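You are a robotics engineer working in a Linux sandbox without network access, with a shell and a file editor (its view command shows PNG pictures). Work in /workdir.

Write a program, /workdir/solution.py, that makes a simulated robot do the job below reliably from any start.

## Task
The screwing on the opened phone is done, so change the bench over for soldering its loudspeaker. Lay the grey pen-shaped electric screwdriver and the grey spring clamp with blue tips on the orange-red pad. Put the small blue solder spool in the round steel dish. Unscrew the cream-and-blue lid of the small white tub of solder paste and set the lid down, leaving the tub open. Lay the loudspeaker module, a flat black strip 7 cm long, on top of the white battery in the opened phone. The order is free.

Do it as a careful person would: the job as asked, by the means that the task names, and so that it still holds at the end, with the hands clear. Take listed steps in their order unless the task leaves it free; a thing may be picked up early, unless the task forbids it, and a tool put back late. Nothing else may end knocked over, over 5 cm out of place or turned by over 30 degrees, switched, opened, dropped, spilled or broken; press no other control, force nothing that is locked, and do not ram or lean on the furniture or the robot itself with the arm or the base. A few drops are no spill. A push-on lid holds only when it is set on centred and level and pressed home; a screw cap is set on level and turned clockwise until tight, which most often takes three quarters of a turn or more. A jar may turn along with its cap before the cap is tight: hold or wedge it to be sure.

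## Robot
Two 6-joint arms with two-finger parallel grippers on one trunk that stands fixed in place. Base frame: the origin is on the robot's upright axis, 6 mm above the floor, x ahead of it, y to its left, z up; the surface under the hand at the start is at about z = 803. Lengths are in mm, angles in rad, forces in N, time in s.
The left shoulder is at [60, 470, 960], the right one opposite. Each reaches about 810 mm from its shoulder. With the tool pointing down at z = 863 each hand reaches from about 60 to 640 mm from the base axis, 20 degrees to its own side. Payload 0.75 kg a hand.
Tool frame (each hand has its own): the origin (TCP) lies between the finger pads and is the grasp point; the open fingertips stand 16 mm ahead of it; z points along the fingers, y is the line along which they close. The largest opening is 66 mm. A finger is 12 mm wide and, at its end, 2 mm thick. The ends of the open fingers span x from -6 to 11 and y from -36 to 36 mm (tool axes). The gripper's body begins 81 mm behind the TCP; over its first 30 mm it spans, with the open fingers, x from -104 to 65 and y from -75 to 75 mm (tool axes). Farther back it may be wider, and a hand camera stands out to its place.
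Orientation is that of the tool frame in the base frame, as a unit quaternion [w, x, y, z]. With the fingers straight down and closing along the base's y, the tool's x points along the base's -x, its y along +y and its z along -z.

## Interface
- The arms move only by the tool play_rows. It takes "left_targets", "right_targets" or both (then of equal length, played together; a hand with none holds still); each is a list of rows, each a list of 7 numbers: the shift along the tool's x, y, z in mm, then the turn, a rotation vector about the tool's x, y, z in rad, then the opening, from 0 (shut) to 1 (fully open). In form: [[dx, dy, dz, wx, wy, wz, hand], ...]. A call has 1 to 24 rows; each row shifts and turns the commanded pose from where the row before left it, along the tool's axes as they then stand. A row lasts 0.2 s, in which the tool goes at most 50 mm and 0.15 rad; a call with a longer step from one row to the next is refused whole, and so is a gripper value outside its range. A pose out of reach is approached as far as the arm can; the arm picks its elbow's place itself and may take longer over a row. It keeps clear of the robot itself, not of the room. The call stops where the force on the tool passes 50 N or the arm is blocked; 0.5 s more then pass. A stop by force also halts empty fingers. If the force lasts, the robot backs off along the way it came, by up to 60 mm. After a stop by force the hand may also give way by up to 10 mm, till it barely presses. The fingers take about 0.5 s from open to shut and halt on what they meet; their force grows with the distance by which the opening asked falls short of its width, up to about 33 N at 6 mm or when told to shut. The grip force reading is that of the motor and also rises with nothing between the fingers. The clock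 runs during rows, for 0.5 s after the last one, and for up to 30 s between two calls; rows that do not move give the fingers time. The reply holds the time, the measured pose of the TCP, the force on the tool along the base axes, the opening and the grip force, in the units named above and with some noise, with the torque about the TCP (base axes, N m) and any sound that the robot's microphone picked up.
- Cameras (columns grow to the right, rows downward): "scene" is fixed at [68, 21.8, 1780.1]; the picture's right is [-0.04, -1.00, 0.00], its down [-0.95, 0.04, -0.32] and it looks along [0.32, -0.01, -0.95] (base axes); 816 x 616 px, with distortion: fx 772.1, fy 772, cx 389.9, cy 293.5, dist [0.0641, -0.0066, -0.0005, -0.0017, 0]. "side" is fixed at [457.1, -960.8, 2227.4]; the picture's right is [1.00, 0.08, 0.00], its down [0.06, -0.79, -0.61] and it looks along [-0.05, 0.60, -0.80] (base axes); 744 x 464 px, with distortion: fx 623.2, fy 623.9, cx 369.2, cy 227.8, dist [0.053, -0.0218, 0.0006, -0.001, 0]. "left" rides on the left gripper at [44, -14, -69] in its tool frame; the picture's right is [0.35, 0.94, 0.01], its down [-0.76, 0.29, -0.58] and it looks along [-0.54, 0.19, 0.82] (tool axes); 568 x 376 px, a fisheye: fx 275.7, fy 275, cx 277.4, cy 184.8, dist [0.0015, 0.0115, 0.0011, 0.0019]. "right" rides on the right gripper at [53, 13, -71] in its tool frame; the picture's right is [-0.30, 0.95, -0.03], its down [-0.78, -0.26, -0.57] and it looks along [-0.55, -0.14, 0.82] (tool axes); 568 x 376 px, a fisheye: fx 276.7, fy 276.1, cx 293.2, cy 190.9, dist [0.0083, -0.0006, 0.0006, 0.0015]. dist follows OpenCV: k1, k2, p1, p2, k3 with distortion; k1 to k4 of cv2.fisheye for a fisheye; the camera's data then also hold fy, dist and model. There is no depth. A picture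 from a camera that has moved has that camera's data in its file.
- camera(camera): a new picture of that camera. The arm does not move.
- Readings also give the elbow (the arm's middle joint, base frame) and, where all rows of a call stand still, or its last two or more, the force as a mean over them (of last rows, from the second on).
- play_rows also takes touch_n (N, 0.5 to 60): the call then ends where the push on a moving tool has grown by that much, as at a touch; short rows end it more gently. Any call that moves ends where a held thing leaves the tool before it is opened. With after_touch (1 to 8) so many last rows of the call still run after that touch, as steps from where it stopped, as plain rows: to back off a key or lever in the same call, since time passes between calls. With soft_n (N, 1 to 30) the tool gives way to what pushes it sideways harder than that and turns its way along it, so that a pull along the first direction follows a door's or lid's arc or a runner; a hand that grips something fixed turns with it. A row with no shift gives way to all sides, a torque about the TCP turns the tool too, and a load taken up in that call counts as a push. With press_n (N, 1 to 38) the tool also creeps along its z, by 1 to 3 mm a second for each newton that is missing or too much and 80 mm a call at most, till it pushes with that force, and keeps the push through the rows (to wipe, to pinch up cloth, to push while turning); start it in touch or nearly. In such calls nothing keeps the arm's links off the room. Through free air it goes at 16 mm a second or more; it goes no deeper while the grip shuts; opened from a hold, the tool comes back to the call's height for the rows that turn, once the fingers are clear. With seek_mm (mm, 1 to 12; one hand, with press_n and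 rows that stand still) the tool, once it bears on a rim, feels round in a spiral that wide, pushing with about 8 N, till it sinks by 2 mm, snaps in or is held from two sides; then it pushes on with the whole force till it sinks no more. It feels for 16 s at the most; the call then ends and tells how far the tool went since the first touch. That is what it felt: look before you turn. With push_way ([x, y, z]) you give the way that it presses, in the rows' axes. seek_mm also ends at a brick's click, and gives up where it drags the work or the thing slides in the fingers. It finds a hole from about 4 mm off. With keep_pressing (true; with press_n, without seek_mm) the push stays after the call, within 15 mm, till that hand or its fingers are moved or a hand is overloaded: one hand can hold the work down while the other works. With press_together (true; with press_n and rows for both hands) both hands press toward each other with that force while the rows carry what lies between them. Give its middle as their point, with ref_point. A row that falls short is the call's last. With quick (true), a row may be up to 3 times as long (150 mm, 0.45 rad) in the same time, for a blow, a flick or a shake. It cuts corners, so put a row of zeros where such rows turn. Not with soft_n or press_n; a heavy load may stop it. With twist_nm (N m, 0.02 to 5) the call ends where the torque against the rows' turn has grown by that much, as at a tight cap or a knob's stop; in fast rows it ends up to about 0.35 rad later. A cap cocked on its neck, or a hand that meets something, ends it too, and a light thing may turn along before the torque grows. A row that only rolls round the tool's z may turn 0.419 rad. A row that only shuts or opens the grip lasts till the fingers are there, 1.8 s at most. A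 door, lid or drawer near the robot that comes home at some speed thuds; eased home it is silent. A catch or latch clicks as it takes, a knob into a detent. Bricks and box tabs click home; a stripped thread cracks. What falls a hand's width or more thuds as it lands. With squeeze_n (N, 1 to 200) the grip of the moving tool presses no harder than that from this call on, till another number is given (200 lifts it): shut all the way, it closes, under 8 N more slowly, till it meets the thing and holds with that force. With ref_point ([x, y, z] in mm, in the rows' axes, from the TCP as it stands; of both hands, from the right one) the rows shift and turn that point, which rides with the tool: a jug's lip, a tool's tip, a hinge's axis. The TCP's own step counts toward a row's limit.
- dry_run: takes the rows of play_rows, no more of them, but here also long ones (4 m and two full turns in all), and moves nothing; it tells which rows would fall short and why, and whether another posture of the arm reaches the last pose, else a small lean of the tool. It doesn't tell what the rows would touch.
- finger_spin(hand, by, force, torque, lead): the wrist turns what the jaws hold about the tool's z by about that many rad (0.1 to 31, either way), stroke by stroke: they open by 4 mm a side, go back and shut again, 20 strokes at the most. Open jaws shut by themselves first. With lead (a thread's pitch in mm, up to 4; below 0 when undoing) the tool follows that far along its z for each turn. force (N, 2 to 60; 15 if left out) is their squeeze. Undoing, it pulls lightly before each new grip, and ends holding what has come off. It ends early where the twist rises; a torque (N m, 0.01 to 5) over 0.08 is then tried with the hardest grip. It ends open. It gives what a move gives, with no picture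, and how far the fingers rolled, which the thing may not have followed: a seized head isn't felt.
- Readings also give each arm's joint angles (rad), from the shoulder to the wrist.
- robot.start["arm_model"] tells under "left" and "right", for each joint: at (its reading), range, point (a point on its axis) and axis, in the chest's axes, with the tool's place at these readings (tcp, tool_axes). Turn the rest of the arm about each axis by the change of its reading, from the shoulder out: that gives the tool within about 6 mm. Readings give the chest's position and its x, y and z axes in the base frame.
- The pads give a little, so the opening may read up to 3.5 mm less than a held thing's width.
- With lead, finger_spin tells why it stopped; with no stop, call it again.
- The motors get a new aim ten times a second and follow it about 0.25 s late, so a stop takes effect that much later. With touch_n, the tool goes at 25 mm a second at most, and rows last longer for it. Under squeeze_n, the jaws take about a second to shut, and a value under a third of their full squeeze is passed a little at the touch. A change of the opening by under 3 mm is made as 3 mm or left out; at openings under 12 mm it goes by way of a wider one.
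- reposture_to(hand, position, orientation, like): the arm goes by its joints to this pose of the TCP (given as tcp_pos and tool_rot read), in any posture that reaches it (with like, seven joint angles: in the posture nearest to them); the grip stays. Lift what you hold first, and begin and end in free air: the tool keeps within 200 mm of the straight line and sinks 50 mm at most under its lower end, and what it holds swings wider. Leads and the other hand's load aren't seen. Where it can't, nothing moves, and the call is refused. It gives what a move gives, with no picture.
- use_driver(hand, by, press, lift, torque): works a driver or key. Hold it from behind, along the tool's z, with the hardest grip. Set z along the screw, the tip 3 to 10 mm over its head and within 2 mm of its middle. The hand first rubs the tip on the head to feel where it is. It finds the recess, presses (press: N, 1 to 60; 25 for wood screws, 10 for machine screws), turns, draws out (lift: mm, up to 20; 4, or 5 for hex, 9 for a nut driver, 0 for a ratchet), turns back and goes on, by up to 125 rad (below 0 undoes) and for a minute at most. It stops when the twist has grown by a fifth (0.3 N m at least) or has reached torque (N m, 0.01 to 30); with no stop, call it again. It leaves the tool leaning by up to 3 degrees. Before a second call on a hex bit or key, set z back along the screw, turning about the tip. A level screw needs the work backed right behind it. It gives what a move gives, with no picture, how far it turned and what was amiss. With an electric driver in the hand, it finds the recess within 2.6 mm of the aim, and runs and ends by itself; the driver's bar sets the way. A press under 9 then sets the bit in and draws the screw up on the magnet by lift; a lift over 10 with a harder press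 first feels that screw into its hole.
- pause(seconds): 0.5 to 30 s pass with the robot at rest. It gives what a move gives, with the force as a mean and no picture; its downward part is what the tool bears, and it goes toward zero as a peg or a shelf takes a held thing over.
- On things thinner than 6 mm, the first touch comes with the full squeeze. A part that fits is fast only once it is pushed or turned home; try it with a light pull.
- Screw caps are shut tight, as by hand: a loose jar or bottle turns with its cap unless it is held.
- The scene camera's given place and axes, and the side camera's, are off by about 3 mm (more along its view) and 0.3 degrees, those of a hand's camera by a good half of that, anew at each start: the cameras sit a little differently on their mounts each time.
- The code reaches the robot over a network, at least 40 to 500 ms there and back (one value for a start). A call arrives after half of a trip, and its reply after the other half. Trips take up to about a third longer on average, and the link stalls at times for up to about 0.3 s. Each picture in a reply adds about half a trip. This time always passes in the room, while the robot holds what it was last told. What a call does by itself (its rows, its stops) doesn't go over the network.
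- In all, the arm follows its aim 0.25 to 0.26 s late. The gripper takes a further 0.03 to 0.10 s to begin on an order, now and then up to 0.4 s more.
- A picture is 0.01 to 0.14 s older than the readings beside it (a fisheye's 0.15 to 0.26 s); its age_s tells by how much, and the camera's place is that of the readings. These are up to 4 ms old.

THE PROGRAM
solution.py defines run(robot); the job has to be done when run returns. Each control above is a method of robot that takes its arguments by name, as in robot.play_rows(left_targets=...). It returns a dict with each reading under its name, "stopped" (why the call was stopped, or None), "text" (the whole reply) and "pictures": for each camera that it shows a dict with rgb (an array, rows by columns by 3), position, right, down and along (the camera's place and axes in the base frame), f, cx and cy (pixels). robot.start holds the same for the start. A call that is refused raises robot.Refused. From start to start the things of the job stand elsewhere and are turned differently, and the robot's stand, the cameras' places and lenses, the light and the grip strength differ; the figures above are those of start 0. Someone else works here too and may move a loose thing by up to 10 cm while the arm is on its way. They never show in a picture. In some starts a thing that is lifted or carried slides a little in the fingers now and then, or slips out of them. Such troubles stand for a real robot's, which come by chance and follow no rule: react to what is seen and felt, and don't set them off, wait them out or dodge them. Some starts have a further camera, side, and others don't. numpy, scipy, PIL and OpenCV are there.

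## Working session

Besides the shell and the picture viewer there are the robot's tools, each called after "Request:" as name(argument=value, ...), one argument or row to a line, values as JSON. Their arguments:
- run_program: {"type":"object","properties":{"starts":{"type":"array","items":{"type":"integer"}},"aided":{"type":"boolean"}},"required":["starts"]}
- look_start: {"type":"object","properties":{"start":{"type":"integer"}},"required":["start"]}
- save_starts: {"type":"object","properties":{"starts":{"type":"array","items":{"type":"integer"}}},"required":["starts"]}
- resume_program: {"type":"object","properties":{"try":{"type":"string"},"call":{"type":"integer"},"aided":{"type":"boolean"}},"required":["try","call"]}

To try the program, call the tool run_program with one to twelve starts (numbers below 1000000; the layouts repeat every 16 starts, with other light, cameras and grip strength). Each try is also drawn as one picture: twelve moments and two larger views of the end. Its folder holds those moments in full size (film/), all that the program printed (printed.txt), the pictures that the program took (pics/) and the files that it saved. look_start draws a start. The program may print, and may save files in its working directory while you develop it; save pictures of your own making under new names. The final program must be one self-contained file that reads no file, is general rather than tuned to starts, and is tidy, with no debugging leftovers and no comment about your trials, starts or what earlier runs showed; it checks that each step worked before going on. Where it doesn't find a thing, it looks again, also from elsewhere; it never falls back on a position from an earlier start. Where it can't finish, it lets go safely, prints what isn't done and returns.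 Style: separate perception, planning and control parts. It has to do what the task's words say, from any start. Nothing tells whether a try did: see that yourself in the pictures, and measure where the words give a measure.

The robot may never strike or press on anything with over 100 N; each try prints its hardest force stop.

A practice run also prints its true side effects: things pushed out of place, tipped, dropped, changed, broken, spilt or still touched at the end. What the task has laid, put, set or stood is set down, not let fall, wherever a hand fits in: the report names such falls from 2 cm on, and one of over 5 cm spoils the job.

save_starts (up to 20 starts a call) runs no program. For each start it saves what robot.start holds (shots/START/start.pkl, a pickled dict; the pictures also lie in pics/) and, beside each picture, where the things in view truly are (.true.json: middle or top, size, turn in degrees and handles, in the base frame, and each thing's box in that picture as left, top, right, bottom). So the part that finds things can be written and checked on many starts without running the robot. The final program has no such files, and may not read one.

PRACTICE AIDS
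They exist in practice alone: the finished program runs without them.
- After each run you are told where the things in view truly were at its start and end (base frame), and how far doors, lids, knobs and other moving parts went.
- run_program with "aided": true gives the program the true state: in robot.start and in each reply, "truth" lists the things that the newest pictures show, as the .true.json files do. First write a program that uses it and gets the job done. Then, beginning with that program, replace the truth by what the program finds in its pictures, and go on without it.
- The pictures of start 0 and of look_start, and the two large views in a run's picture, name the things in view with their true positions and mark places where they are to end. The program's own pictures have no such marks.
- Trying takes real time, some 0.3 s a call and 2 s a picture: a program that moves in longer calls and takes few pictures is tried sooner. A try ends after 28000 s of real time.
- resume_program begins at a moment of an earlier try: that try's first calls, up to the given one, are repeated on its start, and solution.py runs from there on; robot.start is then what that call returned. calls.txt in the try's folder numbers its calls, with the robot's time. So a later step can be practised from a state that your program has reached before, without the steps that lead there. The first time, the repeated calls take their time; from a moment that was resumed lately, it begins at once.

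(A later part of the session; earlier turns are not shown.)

```bash
cd /workdir && cat src/c_calibration.py src/d_things.py
```

```text
# =============================================================================
# Perception: where the cameras and hands truly are, from landmarks on the bench
# =============================================================================

BENCH_AREA = ((190.0, -560.0), (780.0, 560.0))
TINY = 1e-5  # the step for numerical slopes
USUAL_RELIEF = 8.0  # how high things stand on the bench, on average
PATCH = 10  # half the width of a landmark's patch, in cells
# The likely size of each unknown error.
ARM_ERRORS = np.array([0.015, 0.015, 0.015, 0.05, 0.05, 0.05,  # the joints' offsets
                       0.01, 0.01, 0.01, 0.01,  # their sag under the arm's weight
                       0.4, 0.4, 0.4, 0.003, 0.003, 0.003])  # the camera's mount
FIXED_CAMERA_ERRORS = np.array([2.5, 2.5, 5, 0.004, 0.004, 0.004])
SINGLE_VIEW_ERRORS = np.array([0.4, 0.4, 0.4, 0.002, 0.002, 0.002])


def well_seen(view, points):
    """Which points a view shows from not too flat an angle."""
    rays = place_of(view.pose) - points
    return (sample(view.valid, view.project(points)) > 0) & (rays[..., Z] > 0.55 * norm(rays))


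def landmarks_of(view, height):
    """Points of a level, spread evenly over a view's picture."""
    grid = level_grid(*BENCH_AREA, height, 3.0)
    points = grid[well_seen(view, grid)]
    if not len(points):
        return points
    squares = view.project(points) / 14
    order = np.argsort(norm(squares - np.round(squares)))
    return points[order][np.unique(np.round(squares[order]), axis=0, return_index=True)[1]]


def texture(view, grid):
    """The fine detail of a view from above, and where a whole patch of it is seen."""
    pixels = view.project(grid)
    colours = np.log(sample(blurred(view.rgb, view.blur_for(grid)), pixels) + 12)
    seen = sample(view.valid, pixels).astype(np.float32)
    mean = blurred(colours * seen[..., None], 3.5) / (blurred(seen, 3.5)[..., None] + 1e-6)
    return blurred((colours - mean) * seen[..., None], 0.8), cv2.blur(seen, (2 * PATCH + 1,) * 2) > 0.9


def match_patch(patch, window):
    """A patch's offset from a window's middle and how unsure that is, in cells; or None."""
    fit = cv2.matchTemplate(window, patch, cv2.TM_CCORR_NORMED)
    a, b = np.unravel_index(fit.argmax(), fit.shape)
    if fit[a, b] < 0.62 or min(a, b) == 0 or max(a, b) == len(fit) - 1:
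        return None
    top = fit[a - 1:a + 2, b - 1:b + 2].astype(float)
    skew = (top[0, 0] + top[2, 2] - top[0, 2] - top[2, 0]) / 4
    bend = -np.array([[top[:, 1] @ [1, -2, 1], skew], [skew, top[1] @ [1, -2, 1]]])
    sharpness = np.linalg.eigvalsh(bend)[0]
    if sharpness < 0.035:
        return None
    peak = [a, b] + np.linalg.solve(bend, [top[2, 1] - top[0, 1], top[1, 2] - top[1, 0]]) / 2
    return peak - len(fit) // 2, 0.1 + 0.3 * np.sqrt(abs(1 - top[1, 1]) / sharpness)


def match_views(view, other, landmarks, height, coarseness, reach):
    """Find a view's landmarks in another, within reach cells of where a level puts them.

    A row holds the landmark's number, its ray in each camera's axes, the doubt in mm and the contrast.
    """
    rays = landmarks - place_of(view.pose)
    points = landmarks + rays * (height - landmarks[:, Z:]) / rays[:, Z:]
    shared = np.flatnonzero(well_seen(other, points))
    if len(shared) < 12:
        return np.zeros((0, 9))
    area, border = points[shared], PATCH + reach + 1
    cell = np.percentile(np.maximum(view.pixel_size(area), other.pixel_size(area)), 40)
    cell *= coarseness * (1.1 if other.camera in HANDS else 0.7)
    grid = level_grid(area.min(0) - (border + 2) * cell, area.max(0) + (border + 2) * cell, height, cell)
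    (one, one_whole), (two, two_whole) = texture(view, grid), texture(other, grid)
    rows = []
    for number, (i, j) in zip(shared, np.round((area - grid[0, 0])[:, :2] / cell).astype(int)):
        patch = one[i - PATCH:i + PATCH + 1, j - PATCH:j + PATCH + 1]
        found = one_whole[i, j] and two_whole[i, j] and match_patch(
            patch, two[i - border:i + border + 1, j - border:j + border + 1])
        if found:
            one_whole[i - 5:i + 6, j - 5:j + 6] = False
            rows.append([number, *points[number], *(points[number] + cell * np.r_[found[0], 0]),
                         cell * found[1], patch.std()])
    rows = np.reshape(rows, (-1, 9))
    rows[:, 1:4] = apply(np.linalg.inv(view.pose), rows[:, 1:4])
    rows[:, 4:7] = apply(np.linalg.inv(other.pose), rows[:, 4:7])
    return rows


def level_hits(poses, rays, heights):
    """Where rays, each from its camera pose, come to a height."""
    ways = np.einsum("nij,nj->ni", poses[:, :3, :3], rays)
    return (place_of(poses) + ways * ((heights - poses[:, Z, 3]) / ways[:, Z])[:, None])[:, :2]


def lowest_level(heights, guess):
    """The lowest height at which many points lie."""
    levels = guess + np.arange(-40, 40, 0.1)
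    crowd = np.exp(-0.5 * (heights - levels[:, None])**2).sum(1)
    return levels[np.argmax((crowd >= 0.4 * crowd.max()) & (crowd == ndimage.maximum_filter1d(crowd, 61)))]


def finger_shift(views, mount):
    """How far a hand's camera sits from its given place, from the outline of the open fingers."""
    grey = np.mean([np.log(view.rgb.mean(-1) + 8) for view in views], 0).astype(np.float32)

    def outline(moved):
        pixels, normals = [], []
        for side, corners in zip((1, -1), finger_corners(np.mean([view.opening for view in views]))):
            for a, b, start, end in FINGER_OUTLINE:
                points = corners[a] + np.linspace(start, end, 8)[:, None] * (corners[b] - corners[a])
                pixels.append(views[0].pixels_of(apply(np.linalg.inv(mount), points - moved)))
                along = np.gradient(pixels[-1], axis=0)
                normals.append(along[:, ::-1] * [-side, side] / norm(along)[:, None])
        return np.vstack(pixels), np.vstack(normals)

    moved, across = np.zeros(3), np.arange(-14, 14.1, 0.25)
    for _ in range(3):
        pixels, normals = outline(moved)
        rise = ndimage.gaussian_filter1d(sample(grey, pixels[:, None] + across[:, None] * normals[:, None]), 3, order=1)
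        edges = pixels + across[rise.argmax(1), None] * normals
        moved = least_squares(lambda by: np.r_[((outline(by)[0] - edges) * normals).sum(1), by / 6], moved, loss="soft_l1").x
    return moved


def joint_errors(hand, joints, errors):
    """By how much the true joint angles differ from the read ones."""
    forearm, wrist, tool = arm_frames(hand, joints)
    reach = norm((place_of(wrist) + 60 * tool[..., :3, Z] - shoulder_of(hand))[..., :2])
    elbow = UPPER_ARM[X] * np.cos(joints[..., 1]) + UPPER_ARM[Z] * np.sin(joints[..., 1])
    hanging = np.cross(tool[..., :3, Z], -UP)
    loads = np.stack([reach / 400 - 1, (reach - elbow) / 300 - 1, -SIDE[hand] * (hanging * forearm[..., :3, X]).sum(-1),
                      (hanging * wrist[..., :3, Y]).sum(-1)], -1)
    return errors[:6] + (loads * errors[6:10]) @ np.eye(6)[1:5]


class Bundle:
    """All sightings of landmarks as flat arrays. Each has two rays, which should meet at its height."""

    def __init__(self, views, landmarks, matches):
        self.views = views
        self.firsts = dict(zip(landmarks, np.cumsum([0, *map(len, landmarks.values())])))
        self.heights = np.concatenate([points[:, Z] for points in landmarks.values()])
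        self.rows = np.vstack([*matches.values()])
        self.marks = np.concatenate([self.firsts[pair[0]] + rows[:, 0] for pair, rows in matches.items()]).astype(int)
        self.pairs = np.repeat([[*map(views.index, pair)] for pair in matches], [*map(len, matches.values())], 0)
        self.doubts = self.rows[:, 7]
        self.plain = np.bincount(self.marks, self.rows[:, 8] < 0.06, len(self.heights)) > 0

    def gaps(self, step=np.zeros(13)):
        """How far the rays lie apart, after a step in both cameras' poses and in the height."""
        poses, heights = np.array([view.pose for view in self.views]), self.heights[self.marks] + step[12]
        return (level_hits((poses @ from_step(step[:6]))[self.pairs[:, 0]], self.rows[:, 1:4], heights)
                - level_hits((poses @ from_step(step[6:12]))[self.pairs[:, 1]], self.rows[:, 4:7], heights))

    def equations(self, tolerance):
        """Normal equations in the views' poses, the bench's height and the landmarks' heights."""
        gaps, allowed = self.gaps(), tolerance * self.doubts[:, None]
        weights = 1 / (1 + (norm(gaps)[:, None] / allowed / 2)**2) / allowed
        slopes = np.stack([(self.gaps(step) - gaps) * weights / TINY for step in TINY * np.eye(13)], -1)
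        size = 6 * len(self.views) + 1
        columns = np.repeat(np.c_[(6 * self.pairs[..., None] + np.arange(6)).reshape(-1, 12), size + self.marks], 2, 0)
        jacobian = sparse.csr_matrix((slopes.ravel(), columns.ravel(), np.arange(0, columns.size + 1, 13)),
                                     (gaps.size, size + len(self.heights)))
        return jacobian.T @ jacobian, -jacobian.T @ (gaps * weights).ravel()


class Calibration:
    """The true poses of cameras and hands, and the bench's height, fitted to all views so far."""

    def __init__(self):
        self.height = None
        self.views, self.mounts = [], {}
        self.matches = {}  # by pair of views
        self.landmarks = {}  # by view
        self.likely = {hand: ARM_ERRORS for hand in HANDS}  # by camera and by view, as are the errors
        self.errors = {hand: 0 * ARM_ERRORS for hand in HANDS}
        self.agreeing = np.zeros(0)  # by view, how many of its sightings fit

    def true_joints(self, hand, read):
        return read + joint_errors(hand, read, self.errors[hand])

    def read_joints(self, hand, true):
        return true - joint_errors(hand, true - self.errors[hand][:6], self.errors[hand])

    def pose_of(self, view, shared, own):
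        if view.camera not in HANDS:
            return view.given @ from_step(shared)
        tool = tool_pose(view.camera, view.joints + joint_errors(view.camera, view.joints, shared))
        return tool @ shift(FINGERTIP) @ from_step(shared[10:] + own) @ shift(-FINGERTIP) @ self.mounts[view.camera]

    def enter(self, view):
        """Give a view its pose, as far as that is known without looking at it."""
        self.views.append(view)
        for key, likely in ((view.camera, FIXED_CAMERA_ERRORS), (view, SINGLE_VIEW_ERRORS)):
            self.likely.setdefault(key, likely)
            self.errors.setdefault(key, 0 * likely)
        if view.camera in HANDS:
            self.find_mount(view.camera)
            for corners in finger_corners(view.opening):
                view.hide(apply(np.linalg.inv(self.mounts[view.camera]), corners))
        view.pose = self.pose_of(view, self.errors[view.camera], self.errors[view])

    def find_mount(self, hand):
        views = [view for view in self.views if view.camera == hand]
        given = np.array([np.linalg.inv(tool_pose(hand, view.joints)) @ view.given for view in views])
        mount = given[0] @ from_step(step_between(given[0], given).mean(0))
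        for view in views:
            view.joints = joints_for(hand, view.given @ np.linalg.inv(mount))
        wide = [view for view in views if view.opening > FULL_OPENING - 1]
        self.mounts[hand] = shift(finger_shift(wide, mount)) @ mount if wide else mount

    def tie(self, view):
        """Match a hand's view with the earlier ones that share most with it, and fit everything anew."""
        landmarks = landmarks_of(view, self.height + 5)
        if len(landmarks) < 12:
            return
        fixed = {other.camera: other for other in self.views[::-1] if other.camera not in HANDS}
        moving = sorted(self.landmarks, key=lambda other: -np.sum(
            well_seen(other, landmarks) * np.minimum(view.pixel_size(landmarks) / other.pixel_size(landmarks), 1)))
        earlier = sum(other.camera == view.camera for other in moving)
        for coarseness, reach in ((2, 26), (2, 10), (1, 5))[(earlier > 0) + (earlier > 2):]:
            landmarks = self.landmarks[view] = landmarks_of(view, self.height + 5)
            for other in [*fixed.values(), *moving[:4]]:
                rows = np.vstack([match_views(view, other, landmarks, self.height + above, coarseness, reach)
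                                  for above in ((0, 11) if coarseness == 1 else (5,))])
                rows = rows[np.argsort(rows[:, 7])]
                self.matches[view, other] = rows[np.unique(rows[:, 0], return_index=True)[1]]
            self.adjust([coarseness * reach, reach, 3, 2, 1.5, 1.5, 1.5, 1.5])

    def place_views(self, errors):
        """Take all errors from one vector, and set the views' poses by them."""
        self.errors = dict(zip(self.errors, np.split(errors, np.cumsum([*map(len, self.errors.values())]))))
        for view in self.views:
            view.pose = self.pose_of(view, self.errors[view.camera], self.errors[view])

    def pose_slopes(self):
        """How each view's pose changes with each of the errors."""
        rows = []
        for view in self.views:
            errors = np.r_[self.errors[view.camera], self.errors[view]]
            poses = np.array([self.pose_of(view, each[:-6], each[-6:]) for each in errors + TINY * np.eye(len(errors))])
            slopes = step_between(view.pose, poses).T / TINY
            blocks = {view.camera: slopes[:, :-6], view: slopes[:, -6:]}
            rows.append([blocks.get(key, np.zeros((6, len(each)))) for key, each in self.errors.items()])
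        return np.block(rows)

    def adjust(self, tolerances):
        """Bundle adjustment: Gauss-Newton steps in the errors, the bench's height and the landmarks' heights."""
        bundle = Bundle(self.views, self.landmarks, self.matches)
        if len(bundle.rows) < 10:
            return
        likely, errors = np.concatenate([*self.likely.values(), [30]]), np.concatenate([*self.errors.values()])
        self.place_views(errors)
        chain = sparse.block_diag([self.pose_slopes(), [[1]]]).toarray()
        size = len(chain)
        over_bench = sparse.hstack([sparse.csr_matrix((len(bundle.heights), size - 1)),
                                    -np.ones((len(bundle.heights), 1)), sparse.eye(len(bundle.heights))])
        for tolerance in tolerances:
            normal, pull = bundle.equations(tolerance)
            bare = bundle.plain & (normal.diagonal()[size:] * tolerance**2 > 1)
            weights = np.full(len(bare), (15.0 * len(self.landmarks))**-2)
            if tolerance < 2 and bare.sum() > 40:
                self.height = lowest_level(bundle.heights[bare], self.height)
                weights += 3 * bare * np.clip(1 - ((bundle.heights - self.height) / 2.5)**2, 0, 1)**2
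            normal = (normal + over_bench.T @ sparse.diags(weights) @ over_bench).tocsr()
            pull -= over_bench.T @ (weights * (bundle.heights - self.height))
            link, inverse = normal[:size, size:], sparse.diags(1 / normal.diagonal()[size:])
            reduced = (normal[:size, :size] - link @ inverse @ link.T).toarray()
            step = np.linalg.solve(chain.T @ reduced @ chain + np.diag(likely**-2),
                                   chain.T @ (pull[:size] - link @ inverse @ pull[size:]) - np.r_[errors, 0] / likely**2)
            bundle.heights += inverse @ (pull[size:] - link.T @ (chain @ step))
            self.height, errors = self.height + step[-1], errors + step[:-1]
            self.place_views(errors)
        for view, landmarks in self.landmarks.items():
            landmarks[:, Z] = bundle.heights[bundle.firsts[view]:][:len(landmarks)]
        self.agreeing = np.bincount(bundle.pairs[:, 0], norm(bundle.gaps()) < 2 * bundle.doubts, len(self.views))


def rough_height(fixed, moving):
    """The level at which the hands' views agree best with a fixed view."""
    def agreement(view, height):
        rows = match_views(view, fixed, landmarks_of(view, height), height, 2, 26)
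        if len(rows) < 5:
            return 0, 0
        fit, inliers = cv2.estimateAffinePartial2D(*(apply(each.pose, rays)[:, :2].astype(np.float32) for each, rays in (
            (view, rows[:, 1:4]), (fixed, rows[:, 4:7]))), ransacReprojThreshold=6)
        near, far = view.pose[Z, 3] - height, fixed.pose[Z, 3] - height
        ratio = norm(fit[:, 0])
        return inliers.sum(), height + (1 - ratio) / (1 / near - ratio / far)

    votes = np.array([agreement(view, height) for view in moving for height in range(680, 860, 30)])
    if votes[:, 0].max() < 12:
        raise Trouble("the hands' cameras and the scene camera show nothing in common")
    return np.average(votes[:, 1], weights=votes[:, 0]**2) - USUAL_RELIEF
# =============================================================================
# Perception: the things of the job, found by their outlines and colours
# =============================================================================

# Ranges of lightness, redness and blueness, as View.shades gives them.
COLOURS = {"black": ((0, 3.9), (-0.5, 0.3), (-0.3, 1.2)),
           "charcoal": ((0, 4.9), (-0.14, 0.06), (-0.12, 0.2)),
           "slate": ((3.7, 5), (-0.12, 0.01), (-0.07, 0.12)),
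           "grey": ((4.5, 6), (-0.12, 0.06), (-0.12, 0.14)),
           "white": ((4.9, 6), (-0.1, 0.1), (-0.15, 0.12)),
           "cream": ((4.9, 6), (-0.05, 0.15), (-0.35, 0)),
           "yellow": ((4.9, 6), (-0.05, 0.2), (-1.2, -0.15)),
           "orange": ((4.4, 6), (0.42, 1.2), (-1, -0.06)),
           "green": ((4.2, 6), (-2, -0.35), (-0.9, -0.15)),
           "cyan": ((4.2, 6), (-2, -0.15), (-0.02, 0.6)),
           "blue": ((4.1, 6), (-1, 0.1), (0.3, 2)),
           "wood": ((3.7, 5.3), (0.03, 0.6), (-0.3, 0.25))}
EVEN_COLOURS = ("slate",)  # of matt faces, which are equally light all over
SHADE_WEIGHTS = np.array([1, 2.5, 1.5], np.float32)
FOUND = 0.5  # the least score of a thing that is really there


def likeness(shades, colour):
    """From 1 for shades within a colour's ranges down to 0 for those well outside."""
    if colour.startswith("not "):
        return 1 - likeness(shades, colour[4:])
    low, high = np.transpose(COLOURS[colour]).astype(np.float32)
    outside = np.maximum(np.maximum(low - shades, shades - high), 0)
    return np.maximum(1 - outside @ np.array([2, 10, 8], np.float32), 0)


def disc(radius, height, x=0, y=0, slope=0.0, arc=(0, 2 * np.pi)):
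    angles = np.linspace(*arc, 33)
    return np.c_[x + radius * np.cos(angles) * np.cos(slope), y + radius * np.sin(angles),
                 height + radius * np.cos(angles) * np.sin(slope)]


def polygon(height, *corners):
    return np.c_[corners, np.full(len(corners), float(height))]


def mirrored(height, *corners):
    return polygon(height, *corners, *((x, -y) for x, y in corners[::-1]))


def lid_faces(height):
    return [("cream", disc(19.2, height)), ("yellow", disc(15.5, height)),
            ("cyan", disc(15.5, height, arc=(0.43, np.pi - 0.43)))]


class Kind:
    """How a thing of usual size looks from above, as coloured faces that are painted in turn."""

    def __init__(self, name, faces, headings=range(0, 360, 4), size_spread=0.02, beside=None):
        self.name, self.faces, self.headings, self.size_spread = name, faces, headings, size_spread
        corners = np.vstack([outline for _, outline in faces])
        self.low, self.high = corners.min(0) * [1, 1, 0], corners.max(0)
        self.radius = norm(corners[:, :2]).max()
        edges = []
        for _, outline in faces:
            ring = np.vstack([outline, outline[:1]])
            lengths = np.r_[0, np.cumsum(norm(np.diff(ring, axis=0)))]
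            at = np.arange(0.6, lengths[-1], self.radius / 24)
            edges.append([np.transpose([np.interp(at + on, lengths, values) for values in ring.T]) for on in (0, 0.01)])
        self.edges, ahead = np.concatenate(edges, 1)
        self.tangents = (ahead - self.edges) / 0.01
        self.level = np.median(self.edges[:, Z])
        spots = {colour: [] for colour in [*dict(faces), beside] if colour}
        for spot in np.random.default_rng(0).uniform(self.low - 8, self.high + 8, (1500, 3)):
            depths = np.array([cv2.pointPolygonTest(outline[:, :2].astype(np.float32), spot[:2], True) for _, outline in faces])
            if depths.max() > 0 and np.abs(depths).min() > 0.8:
                colour, outline = faces[np.flatnonzero(depths > 0)[-1]]
                spots.get(colour, []).append([*spot[:2], outline[:, Z].mean()])
            elif beside and -8 < depths.max() < -4:
                spots[beside].append([*spot[:2], 0])
        self.spots = {colour: np.array(points) for colour, points in spots.items()}


PAD = Kind("pad", [("cyan", polygon(10, (-142, 208), (95, 235), (100, 150), (-96, 152), (-88, -152), (-109, -153))),
                   ("orange", polygon(13, (-91, 146), (94, 143), (93, -140), (-81, -152)))], range(-40, 41, 2))
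MICROSCOPE = Kind("microscope", [(colour, disc(radius, 478, 0, y, 0.55))
                                 for colour, radius in (("charcoal", 17.5), (None, 11.7)) for y in (-33.3, 33.3)], range(-40, 41, 4))
DRIVER = Kind("screwdriver", [("grey", mirrored(9.5, (-72, 5), (-68, 7.5), (-58, 9.3), (58.5, 9.3))),
                              ("charcoal", mirrored(9.5, (58.5, 8.7), (75.5, 8.7))),
                              ("charcoal", mirrored(18, (-11.5, 1.5), (-8.5, 4), (18, 4), (21, 1.5)))], range(0, 360, 3))
CLAMP = Kind("clamp", [("grey", polygon(11, (-45.5, 14.3 * side), (20, 6.7 * side), (20, 4 * side), (-45.5, 11.6 * side)))
                       for side in (1, -1)]
             + [("grey", disc(6.3, 12)), ("blue", mirrored(11, (20.5, 9.2), (35.5, 7.8)))], size_spread=0.08)
SPEAKER = Kind("loudspeaker", [("slate", polygon(3.5, (-36, 6), (4.5, 9.5), (15, 7.3), (35.5, 6.8), (35.5, -2.5),
                                                    (22, -9.3), (-34, -3.3)))], beside="not slate")
PHONE = Kind("phone", [(None, mirrored(11, (-71, 32), (-64, 40), (93, 40), (100, 32))),
                       ("white", polygon(10, (-42, 35), (42, 35), (42, 24), (24, 22), (22, 9.5), (1, 9.5), (1, -22),
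                                         (42, -23), (42, -35), (-42, -35))),
                       ("charcoal", polygon(10, (42, 24), (24, 22), (22, 9.5), (1, 9.5), (1, -22), (42, -23))),
                       ("green", polygon(10, (-5, 35), (20, 35), (20, 18), (14, 11), (1, 11), (-5, 18)))])
SPOOL = Kind("spool", [("blue", disc(16.7, 28)), ("black", disc(7.2, 28))], [0], size_spread=0.06)
DISH = Kind("dish", [("grey", disc(47.5, 20)), ("grey", disc(36, 2))], [0], size_spread=0.06)
OPEN_TUB = Kind("open tub", [("white", disc(17.5, 18)), (None, disc(15, 18))], [0])
TUB = Kind("tub", lid_faces(21.5), range(0, 360, 15))
LID = Kind("lid", lid_faces(7.5), range(0, 360, 15))


@dataclass
class Thing:
    """A thing of some kind as it lies: its foot's place, its heading and its size against the usual."""
    kind: Kind
    place: np.ndarray
    yaw: float
    scale: float
    score: float = 0.0

    @property
    def pose(self):
        return shift(self.place) @ spin(Z, self.yaw)

    def at(self, points):
        """Points of the kind's model, in the base frame."""
        return apply(self.pose, np.asarray(points) * self.scale)

    def own(self, points):
        """Points of the base frame, in the kind's model."""
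        return apply(np.linalg.inv(self.pose), points) / self.scale

    def covers(self, point, face=0):
        hull = cv2.convexHull(self.kind.faces[face][1][:, :2].astype(np.float32))
        return cv2.pointPolygonTest(hull, self.own(point)[:2], False) > 0


def outline_steps(view, thing, span):
    """The change of shade across and along a thing's edges, over twice a span in mm, and which are seen."""
    along = max(span, view.pixel_size(thing.place)) / thing.scale * thing.kind.tangents
    across = np.cross(along, UP)
    pixels = view.project(thing.at(thing.kind.edges + np.array([across, -across, along, -along])))
    shades = sample(view.shades, pixels) * SHADE_WEIGHTS
    return norm(shades[0] - shades[1]), norm(shades[2] - shades[3]), sample(view.valid, pixels).all(0)


def seen_share(view, thing):
    return well_seen(view, thing.at(thing.kind.edges)).mean()


def score_in(view, thing):
    """From 0 to 1, how well a view bears out a thing's edges and colours."""
    across, along, seen = outline_steps(view, thing, 1.0)
    edges = np.sum(seen * (across**2 - along**2) / (across**2 + along**2 + 0.12**2)) / max(seen.sum(), 0.8 * len(seen))
    colours = []
    for colour, spots in thing.kind.spots.items():
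        pixels = view.project(thing.at(spots))
        seen = sample(view.valid, pixels) > 0
        shades = sample(view.shades, pixels)[seen]
        alike = likeness(shades, colour)
        if colour in EVEN_COLOURS and seen.any():
            alike *= np.abs(shades[:, 0] - np.median(shades[:, 0])) < 0.17
        colours.append((alike.sum() + 0.5) / (seen.sum() + 1))
    return max(edges, 0) * np.sqrt(np.mean(colours) * np.min(colours))


def fit_thing(views, thing, scale, spans=(2.0, 0.7), height_spread=0.5):
    """Shift, turn, raise and size a thing until its edges lie on those in the views."""
    units = np.array([1, 1, height_spread, 1 / thing.kind.radius, 1 / thing.kind.radius])
    weights = [outline_steps(view, thing, 4.0)[2] / view.pixel_size(thing.place)**2 for view in views]

    def moved(step):
        step = step * units
        return replace(thing, place=thing.place + step[:3], yaw=thing.yaw + step[3], scale=thing.scale + step[4])

    def cost(step, span):
        trial = moved(step)
        strength = np.log1p(np.array([outline_steps(view, trial, span)[0] for view in views]) / 0.15)
        unusual = step[Z]**2 + ((trial.scale / scale - 1) / thing.kind.size_spread)**2
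        return 0.004 * unusual - np.sum(strength * weights) / (np.sum(weights) + 1e-6)

    step = np.zeros(5)
    for span in spans:
        step = minimize(cost, step, (span,), "Nelder-Mead", options={
            "initial_simplex": step + span * np.eye(6, 5), "xatol": 0.05, "fatol": 1e-3, "maxfev": 200}).x
    best = moved(step)
    return replace(best, score=score_in(views[0], best))


def evidence(view, grid, colours):
    """Maps over a level grid: two of the edges' direction, and one of the likeness to each colour."""
    pixels = view.project(grid)
    shades = sample(blurred(view.shades, view.blur_for(grid)), pixels)
    by_x, by_y = np.gradient(shades * SHADE_WEIGHTS, axis=(0, 1))
    xx, yy, xy = (by_x * by_x).sum(-1), (by_y * by_y).sum(-1), (by_x * by_y).sum(-1)
    strength = xx + yy + 0.07**2
    seen = cv2.erode(well_seen(view, grid).astype(np.uint8), None)
    return [seen * (xx - yy) / strength, seen * 2 * xy / strength,
            *(np.where(seen, likeness(shades, colour), np.float32(0.6)) for colour in colours)]


def candidates(view, kind, scale, ground, area, count=4):
    """The likeliest few places and headings of a kind within an area, from one view."""
    cell = max(np.sqrt(kind.radius) / 4.5, 0.8 * view.pixel_size(np.r_[place_of(view.pose)[:2], ground + kind.level]))
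    sizes = scale * (1 + kind.size_spread * np.array([-1, 0, 1] if kind.size_spread > 0.03 else [0]))
    half = int(sizes.max() * (kind.radius + 8) / cell) + 1
    grid = level_grid(np.array(area[0]) - half * cell, np.array(area[1]) + half * cell, ground + scale * kind.level, cell)
    maps = evidence(view, grid, kind.spots)

    def gathered(image, points, weights):
        kernel = np.zeros((2 * half + 1,) * 2, np.float32)
        np.add.at(kernel, tuple(np.round(points[:, :2] / cell + half).astype(int).T), weights / len(points))
        return cv2.matchTemplate(image, kernel, cv2.TM_CCORR)

    found = []
    for size, yaw in itertools.product(sizes, np.radians(kind.headings)):
        trial = Thing(kind, np.zeros(3), yaw, size)
        edges, twice = trial.at(kind.edges), 2 * (np.arctan2(kind.tangents[:, Y], kind.tangents[:, X]) + yaw)
        scores = gathered(maps[0], edges, -np.cos(twice)) + gathered(maps[1], edges, -np.sin(twice))
        colours = [gathered(image, trial.at(spots), 1) for image, spots in zip(maps[2:], kind.spots.values())]
        scores *= np.mean(colours, 0) + np.min(colours, 0)
        for _ in range(2):
            i, j = np.unravel_index(scores.argmax(), scores.shape)
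            found.append(replace(trial, place=np.r_[grid[i + half, j + half, :2], ground], score=scores[i, j] / 2))
            scores[max(i - half, 0):i + half, max(j - half, 0):j + half] = 0
    best = []
    for thing in sorted(found, key=lambda each: -each.score):
        if thing.score > 0.15 and all(norm(thing.place - other.place) > 12 or np.cos(thing.yaw - other.yaw) < 0.8 for other in best):
            best.append(thing)
    return best[:count]
```

```bash
cd /workdir && cat src/dd_bench.py src/e_space.py src/g_control.py
```

```text
# =============================================================================
# Perception: the bench as a whole
# =============================================================================

# The microscope as rounded boxes (low corner, high corner, radius), from the bench under its lens.
MICROSCOPE_PARTS = (((0, 0, 228), (0, 0, 370), 37),  # body
                    ((-14, -14, 208), (14, 14, 230), 14),  # lens ring
                    ((-45, -9, 148), (-45, -9, 190), 4),  # needle of the hanging probe
                    ((-45, -9, 185), (-45, -9, 320), 8),  # its handle
                    ((-48, -60, 280), (250, -9, 335), 0),  # its holder and lead
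                    ((-20, -54, 368), (42, 54, 425), 0),  # head
                    ((-55, -52, 410), (0, 52, 480), 0),  # eyepiece tubes
                    ((-82, -52, 445), (-30, 52, 495), 0),  # eyepieces
                    ((30, -30, 285), (280, 55, 385), 0))  # focus drive and boom
LENS_AHEAD = np.array([65.0, 0, 0])  # of the eyepieces
USUAL_HEIGHT = 807.0  # of a bench whose things have their usual size


def around(place, reach):
    return place[:2] - reach, place[:2] + reach


class Bench:
    """Where things are on the bench, as far as the views show it."""

    def __init__(self, calibration, scene, hand_views):
        self.calibration, self.things = calibration, {}
        for view in (scene, *hand_views):
            calibration.enter(view)
        calibration.height = rough_height(scene, hand_views)
        self.find_fixtures([scene])
        for view in hand_views:
            calibration.tie(view)

    @property
    def height(self):
        return self.calibration.height

    @property
    def scale(self):
        return self.height / USUAL_HEIGHT

    @property
    def views(self):
        """The views of the bench, newest first."""
        return [view for view in self.calibration.views[::-1]
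                if view.camera not in HANDS or view in self.calibration.landmarks]

    def find_fixtures(self, views):
        for kind in (MICROSCOPE, PAD):
            if not self.locate(kind, views, least=0.3):
                raise Trouble(f"the {kind.name} was not found")
            for view in views:
                self.hide_microscope(view)
        self.things[MICROSCOPE].yaw = self.things[PAD].yaw

    def hide_microscope(self, view):
        for low, high, radius in MICROSCOPE_PARTS:
            corners = list(itertools.product(*zip(LENS_AHEAD + low - 0.8 * radius, LENS_AHEAD + high + 0.8 * radius)))
            view.hide(apply(np.linalg.inv(view.pose), self.things[MICROSCOPE].at(corners)))

    def add(self, view):
        self.calibration.enter(view)
        if view.camera in HANDS:
            self.calibration.tie(view)
        else:
            self.hide_microscope(view)

    def ground(self, kind, place):
        """The height of what a thing of this kind would rest on at a place."""
        supports = () if kind in (PAD, MICROSCOPE) else ((PAD, 1, 13), (PAD, 0, 10), (PHONE, 0, 10), (DISH, 1, 2))
        tops = [top for support, face, top in supports
                if support is not kind and support in self.things and self.things[support].covers(place, face)]
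        return self.height + self.scale * max(tops, default=0)

    def sightings(self, view, kind, level, area):
        """What may be a thing of this kind in one view, fitted to it."""
        grid = level_grid(*area, level + self.scale * kind.level, 8.0)
        seen = grid[well_seen(view, grid)][:, :2]
        for thing in candidates(view, kind, self.scale, level, (seen.min(0), seen.max(0) + 8)) if len(seen) else ():
            yield fit_thing([view], seated(view, thing, self.ground(kind, thing.place)), self.scale)

    def borne_out(self, thing, views):
        """A thing fitted to the views that show it best, with their mean score."""
        showing = [view for view in views if seen_share(view, thing) > 0.7][:6]
        scores = np.array([fit_thing([view], thing, self.scale, (1.2,)).score for view in showing])
        best = np.argsort(-scores)[:3]
        good = [showing[index] for index in best if scores[index] > FOUND]
        fitted = fit_thing(good, thing, self.scale) if good else thing
        return replace(fitted, score=scores[best].mean() if showing else thing.score)

    def locate(self, kind, views, area=BENCH_AREA, least=FOUND):
        """Look for a thing in some views and note where it is. Gives None if they do not show it."""
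        best = None
        expected = self.ground(kind, np.r_[np.mean(area, 0), 0]) if area is not BENCH_AREA else self.height
        for level, view in itertools.product((expected, 2 * self.height + 12 - expected), views):
            for thing in self.sightings(view, kind, level, area):
                if thing.score > 0.8 * least and not self.is_taken(thing):
                    thing = self.borne_out(thing, views)
                    if thing.score > (best.score if best else least):
                        best = thing
            if best and best.score > least + 0.12:
                break
        if best:
            self.things[kind] = best
        return best

    def is_taken(self, thing):
        """Whether what looks like the loudspeaker is a part of the screwdriver."""
        return thing.kind is SPEAKER and DRIVER in self.things and self.things[DRIVER].covers(thing.place)

    def room(self, colour, level, area, without):
        """A function that tells how far points lie inside what is bare and of one colour."""
        grid = level_grid(*area, level, 1.5)
        bare, known = np.zeros((2,) + grid.shape[:2], bool)
        for view in self.views:
            shades = blurred(sample(blurred(view.shades, view.blur_for(grid)), view.project(grid)), 0.7)
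            steps = norm(np.concatenate(np.gradient(shades * SHADE_WEIGHTS, axis=(0, 1)), -1))
            new = ndimage.binary_erosion(well_seen(view, grid), iterations=2, border_value=1) & ~known
            bare[new], known[new] = ((likeness(shades, colour) > 0.3) & (steps < 0.14))[new], True
        for kind, thing in self.things.items():
            if kind not in (PAD, MICROSCOPE, without):
                own = thing.own(grid)[..., :2]
                bare &= ~np.all((own > kind.low[:2]) & (own < kind.high[:2]), -1)
        depth = 1.5 * ndimage.distance_transform_edt(np.pad(bare[1:-1, 1:-1], 1)).astype(np.float32)
        return lambda points: sample(depth, (points - grid[0, 0])[..., 1::-1] / 1.5)


def seated(view, thing, ground):
    """A thing moved along a view's line of sight until it rests at a height."""
    ray = thing.at(thing.kind.level * UP) - place_of(view.pose)
    return replace(thing, place=thing.place + ray * (ground - thing.place[Z]) / ray[Z])
# =============================================================================
# Planning: room for the arms, and paths through it
# =============================================================================

MARGIN = 12.0  # kept from obstacles wherever there is room


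def ball_grid(xs, ys, zs, radius):
    return [(x, y, z, radius) for x, y, z in itertools.product(xs, ys, zs)]


# The arm as balls (x, y, z, radius), in the frames that arm_frames gives.
FOREARM_BALLS = np.array(ball_grid((-20, -55, -90), (-20, 20), (0,), 34)
                         + ball_grid((-130, -170, -210, -250, -300), (0,), (0,), 36))
WRIST_BALLS = np.array(ball_grid((0, 25, 50), (0,), (0,), 28) + ball_grid((45,), (0,), (20,), 25))
GRIPPER_BALLS = np.array(ball_grid((-2, 24), np.linspace(-50, 50, 7), (-84,), 16)
                         + ball_grid((-20, 0), (0,), (-114,), 22)
                         + ball_grid((-42, -54, -66), (0,), (-128,), 11)
                         + ball_grid((-75,), (-11, 11), (-121,), 17)
                         + ball_grid((-97,), (-11, 11), (-111,), 17))
# One finger, with y counted outward from its pad.
FINGER_BALLS = np.array(ball_grid((-1, 6), (1,), (13,), 3) + ball_grid((-2, 7), (3,), (0,), 6)
                        + ball_grid((-4, 9), (7,), (-22,), 10) + ball_grid((-8, 12), (14,), (-52,), 17)
                        + ball_grid((10,), (28,), (-76,), 14))
HAND_CAMERA_RADIUS = 17.0


@dataclass
class Block:
    """An obstacle: a box or an upright cylinder about a pose, grown by a radius."""
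    pose: np.ndarray
    half: np.ndarray
    radius: float = 0.0
    is_round: bool = False

    @classmethod
    def between(cls, frame, low, high, radius=0.0, is_round=False):
        low, high = np.array(low, float), np.array(high, float)
        return cls(frame @ shift((low + high) / 2), (high - low) / 2, radius, is_round)

    def distance(self, points):
        local = np.abs((points - place_of(self.pose)) @ self.pose[:3, :3])
        if self.is_round:
            local[..., X], local[..., Y] = norm(local[..., :2]), 0
        beyond = local - self.half
        return norm(np.maximum(beyond, 0)) + np.minimum(beyond.max(-1), 0) - self.radius


TRUNK = Block.between(np.eye(4), (-190, -600, 783), (190, 600, 833))


@dataclass
class Body:
    """The shape of one arm, with its fingers at some opening and whatever they hold."""
    hand: str
    camera: np.ndarray
    opening: float = FULL_OPENING
    load: np.ndarray = None

    def tool_balls(self):
        finger = FINGER_BALLS + [0, self.opening / 2, 0, 0]
        parts = [GRIPPER_BALLS, [[*self.camera, HAND_CAMERA_RADIUS]], finger, finger * [1, -1, 1, 1]]
        return np.vstack(parts + ([] if self.load is None else [self.load]))

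    def balls(self, joints):
        """The balls' centres in the base frame, and their radii."""
        groups = (FOREARM_BALLS, WRIST_BALLS, self.tool_balls())
        centres = [group[:, :3] @ np.swapaxes(frame[..., :3, :3], -1, -2) + frame[..., None, :3, 3]
                   for group, frame in zip(groups, arm_frames(self.hand, joints))]
        return np.concatenate(centres, -2), np.vstack(groups)[:, 3]


@dataclass
class Space:
    """What one arm has to keep clear of: blocks, and the other arm's balls."""
    body: Body
    blocks: list
    other: tuple = None

    def clearance(self, joints):
        """The distance to the nearest obstacle; far below zero outside the joints' ranges."""
        centres, radii = self.body.balls(joints)
        gaps = [(block.distance(centres) - radii).min(-1) for block in self.blocks]
        if self.other is not None:
            others, other_radii = self.other
            squares = (centres**2).sum(-1)[..., None] + (others**2).sum(-1) - 2 * centres @ others.T
            gaps.append((np.sqrt(np.abs(squares)) - other_radii - radii[:, None]).min((-1, -2)))
        return np.where(within_range(joints), np.min(gaps, 0), -1000.0)

    def clearance_at(self, poses):
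        return self.clearance(joints_for(self.body.hand, poses))

    def is_free(self, start, end):
        """Whether the straight way keeps the margin, or at least what its ends keep."""
        joints = straight_way(self.body.hand, start, end, 10.0, 0.06)
        if np.abs(np.diff(joints, axis=0)).max() > 0.35:
            return False
        gaps = self.clearance(joints)
        return bool(np.all(gaps >= np.minimum(np.linspace(*np.minimum(gaps[[0, -1]], MARGIN), len(gaps)),
                                              max(min(gaps[0], gaps[-1]), MARGIN / 2)) - 1))


def straight_way(hand, start, end, stride, turn):
    """Joint angles along a straight line of the TCP. The tool turns the way its joints allow."""
    ends = joints_for(hand, np.array([start, end]))
    rough = tool_pose(hand, np.linspace(*ends, 13))
    fastest_turn = 12 * norm(step_between(rough[:-1], rough[1:])[:, 3:]).max()
    count = 2 + int(max(norm(place_of(end) - place_of(start)) / stride, fastest_turn / turn))
    poses = tool_pose(hand, np.linspace(*ends, count))
    poses[:, :3, 3] = np.linspace(place_of(start), place_of(end), count)
    return joints_for(hand, poses)


def find_route(space, start, goal):
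    """Poses, the goal last, with free straight ways between them: a lazily checked road map."""
    if space.is_free(start, goal):
        return [goal]
    hand, random = space.body.hand, np.random.default_rng(0)
    ends = joints_for(hand, np.array([start, goal]))
    for spread in (1.0, 2.0):
        share = np.clip(random.uniform(-0.3, 1.3, (2, 900, 1)), 0, 1)
        poses = tool_pose(hand, ends[0] + share[0] * (ends[1] - ends[0])
                          + spread * random.normal(0, [0, 0, 0, 0.08, 0.08, 0.25], (900, 6)))
        poses[:, :3, 3] = (place_of(start) + share[1] * (place_of(goal) - place_of(start))
                           + spread * random.normal([-20, 15 * SIDE[hand], 8], [35, 45, 14], (900, 3)))
        nodes = np.concatenate([[start, goal], poses[space.clearance_at(poses) > MARGIN + 3][:90]])
        joints, places = joints_for(hand, nodes), place_of(nodes) * [1, 1, 2]
        costs = norm(places[:, None] - places) + 40 * norm(joints[:, None] - joints) + 25
        checked = set()
        while len(checked) < 600:
            before = dijkstra(costs, indices=0, return_predecessors=True)[1]
            if before[1] < 0:
                break
            route = [1]
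            while route[0] != 0:
                route.insert(0, before[route[0]])
            for a, b in zip(route, route[1:]):
                if (a, b) not in checked:
                    checked.add((a, b))
                    if not space.is_free(nodes[a], nodes[b]):
                        costs[a, b] = costs[b, a] = np.inf
                        break
            else:
                return list(nodes[route[1:]])
    raise Trouble(f"no free way for the {hand} arm")
# =============================================================================
# Control: one soft arm and its gripper
# =============================================================================

ROWS_PER_CALL = 24
DEAD_BAND = np.array([2.5, 17.0, 7.0, 2.0, 3.0, 2.0]) / 1000  # how far each joint trails its command
STIFFNESS = np.array([170.0, 140.0, 280.0]) * 1000  # of the first three joints, N mm / rad


class Arm:
    """Moves a hand to true poses, making up for its joints' offsets and friction."""

    def __init__(self, link, hand, calibration):
        self.link, self.hand, self.calibration = link, hand, calibration
        self.lead = np.zeros(6)  # by which the commanded joint angles are ahead of the read ones
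        self.lead_from = self.read_joints()
        self.order = self.width / FULL_OPENING
        self.load = None

    def read(self, name):
        return np.asarray(self.link.readings[f"{self.hand}_{name}"], float)

    def read_joints(self):
        pose = tool_pose(self.hand, np.delete(self.read("joint angles"), 2))
        pose[:3, 3] = self.read("tcp_pos")
        return joints_for(self.hand, pose)

    @property
    def joints(self):
        return self.calibration.true_joints(self.hand, self.read_joints())

    @property
    def pose(self):
        return tool_pose(self.hand, self.joints)

    @property
    def width(self):
        return float(self.read("gripper_width"))

    def play(self, steps, **options):
        """Play tool steps at the ordered opening. Raises Trouble if they were cut short."""
        rows = [[*map(float, step), float(np.clip(self.order, 0, 1))] for step in steps]
        for first in range(0, len(rows), ROWS_PER_CALL):
            reply = self.link.play(**{f"{self.hand}_targets": rows[first:first + ROWS_PER_CALL]}, **options)
            short = [line for line in reply["text"].splitlines() if "out of reach" in line]
            if reply["stopped"] or short:
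                self.lead, self.lead_from = self.lead_by_force(), self.read_joints()
                raise Trouble(f"the {self.hand} arm stopped: {reply['stopped'] or short[0]}")

    def lead_by_force(self):
        """The command's lead as the motors' effort shows it, for when a stop has reset it."""
        joints = self.read_joints() + 1e-4 * np.vstack([np.zeros(6), np.eye(6)[:3]])
        wrists = place_of(arm_frames(self.hand, joints)[0])
        return np.r_[-(wrists[1:] - wrists[0]) / 1e-4 @ self.read("force") / STIFFNESS, 0, 0, 0]

    def follow(self, way, **options):
        """Run through true joint angles, leading each moving joint by its dead band."""
        start = self.read_joints()
        lead = self.lead + self.lead_from - start
        commands, last = [start + lead], start
        for aim in self.calibration.read_joints(self.hand, way):
            moving = np.abs(aim - last) > 4e-4
            sense = np.sign(aim - last)
            lead = np.where(moving & (sense * lead < DEAD_BAND), sense * DEAD_BAND, lead)
            commands.append(aim + lead)
            last = np.where(moving, aim, last)
        poses = tool_pose(self.hand, np.array(commands))
        self.play(step_between(poses[:-1], poses[1:]), **options)
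        self.lead_from = self.read_joints()
        arrived = np.abs(self.lead_from - start) > np.maximum(0.0025, 0.5 * np.abs(last - start))
        self.lead = np.where(arrived, np.clip(lead, -DEAD_BAND, DEAD_BAND), commands[-1] - self.lead_from)

    def move(self, route, stride=25.0, within=1.5, **options):
        """Go along straight lines through poses, and close in on the last."""
        poses = [self.pose, *route]
        self.follow(np.vstack([straight_way(self.hand, a, b, stride, 0.085)[1:]
                               for a, b in zip(poses, poses[1:])]), **options)
        for _ in range(4):
            miss = step_between(self.pose, route[-1])
            if norm(miss[:3]) < within and norm(miss[3:]) < 0.015 * within:
                break
            self.follow(straight_way(self.hand, self.pose, route[-1], stride, 0.085)[1:])

    def open_to(self, width, **options):
        self.order = width / FULL_OPENING
        self.play(np.zeros((2, 6)), **options)


class Link:
    """The robot, and its latest readings."""

    def __init__(self, robot):
        self.robot, self.readings = robot, robot.start

    def play(self, **arguments):
        try:
            self.readings = self.robot.play_rows(**arguments)
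        except self.robot.Refused as refusal:
            raise Trouble(f"a move was refused: {refusal}") from refusal
        return self.readings

    def picture(self, camera):
        return self.robot.camera(camera=camera)["pictures"][camera]
```

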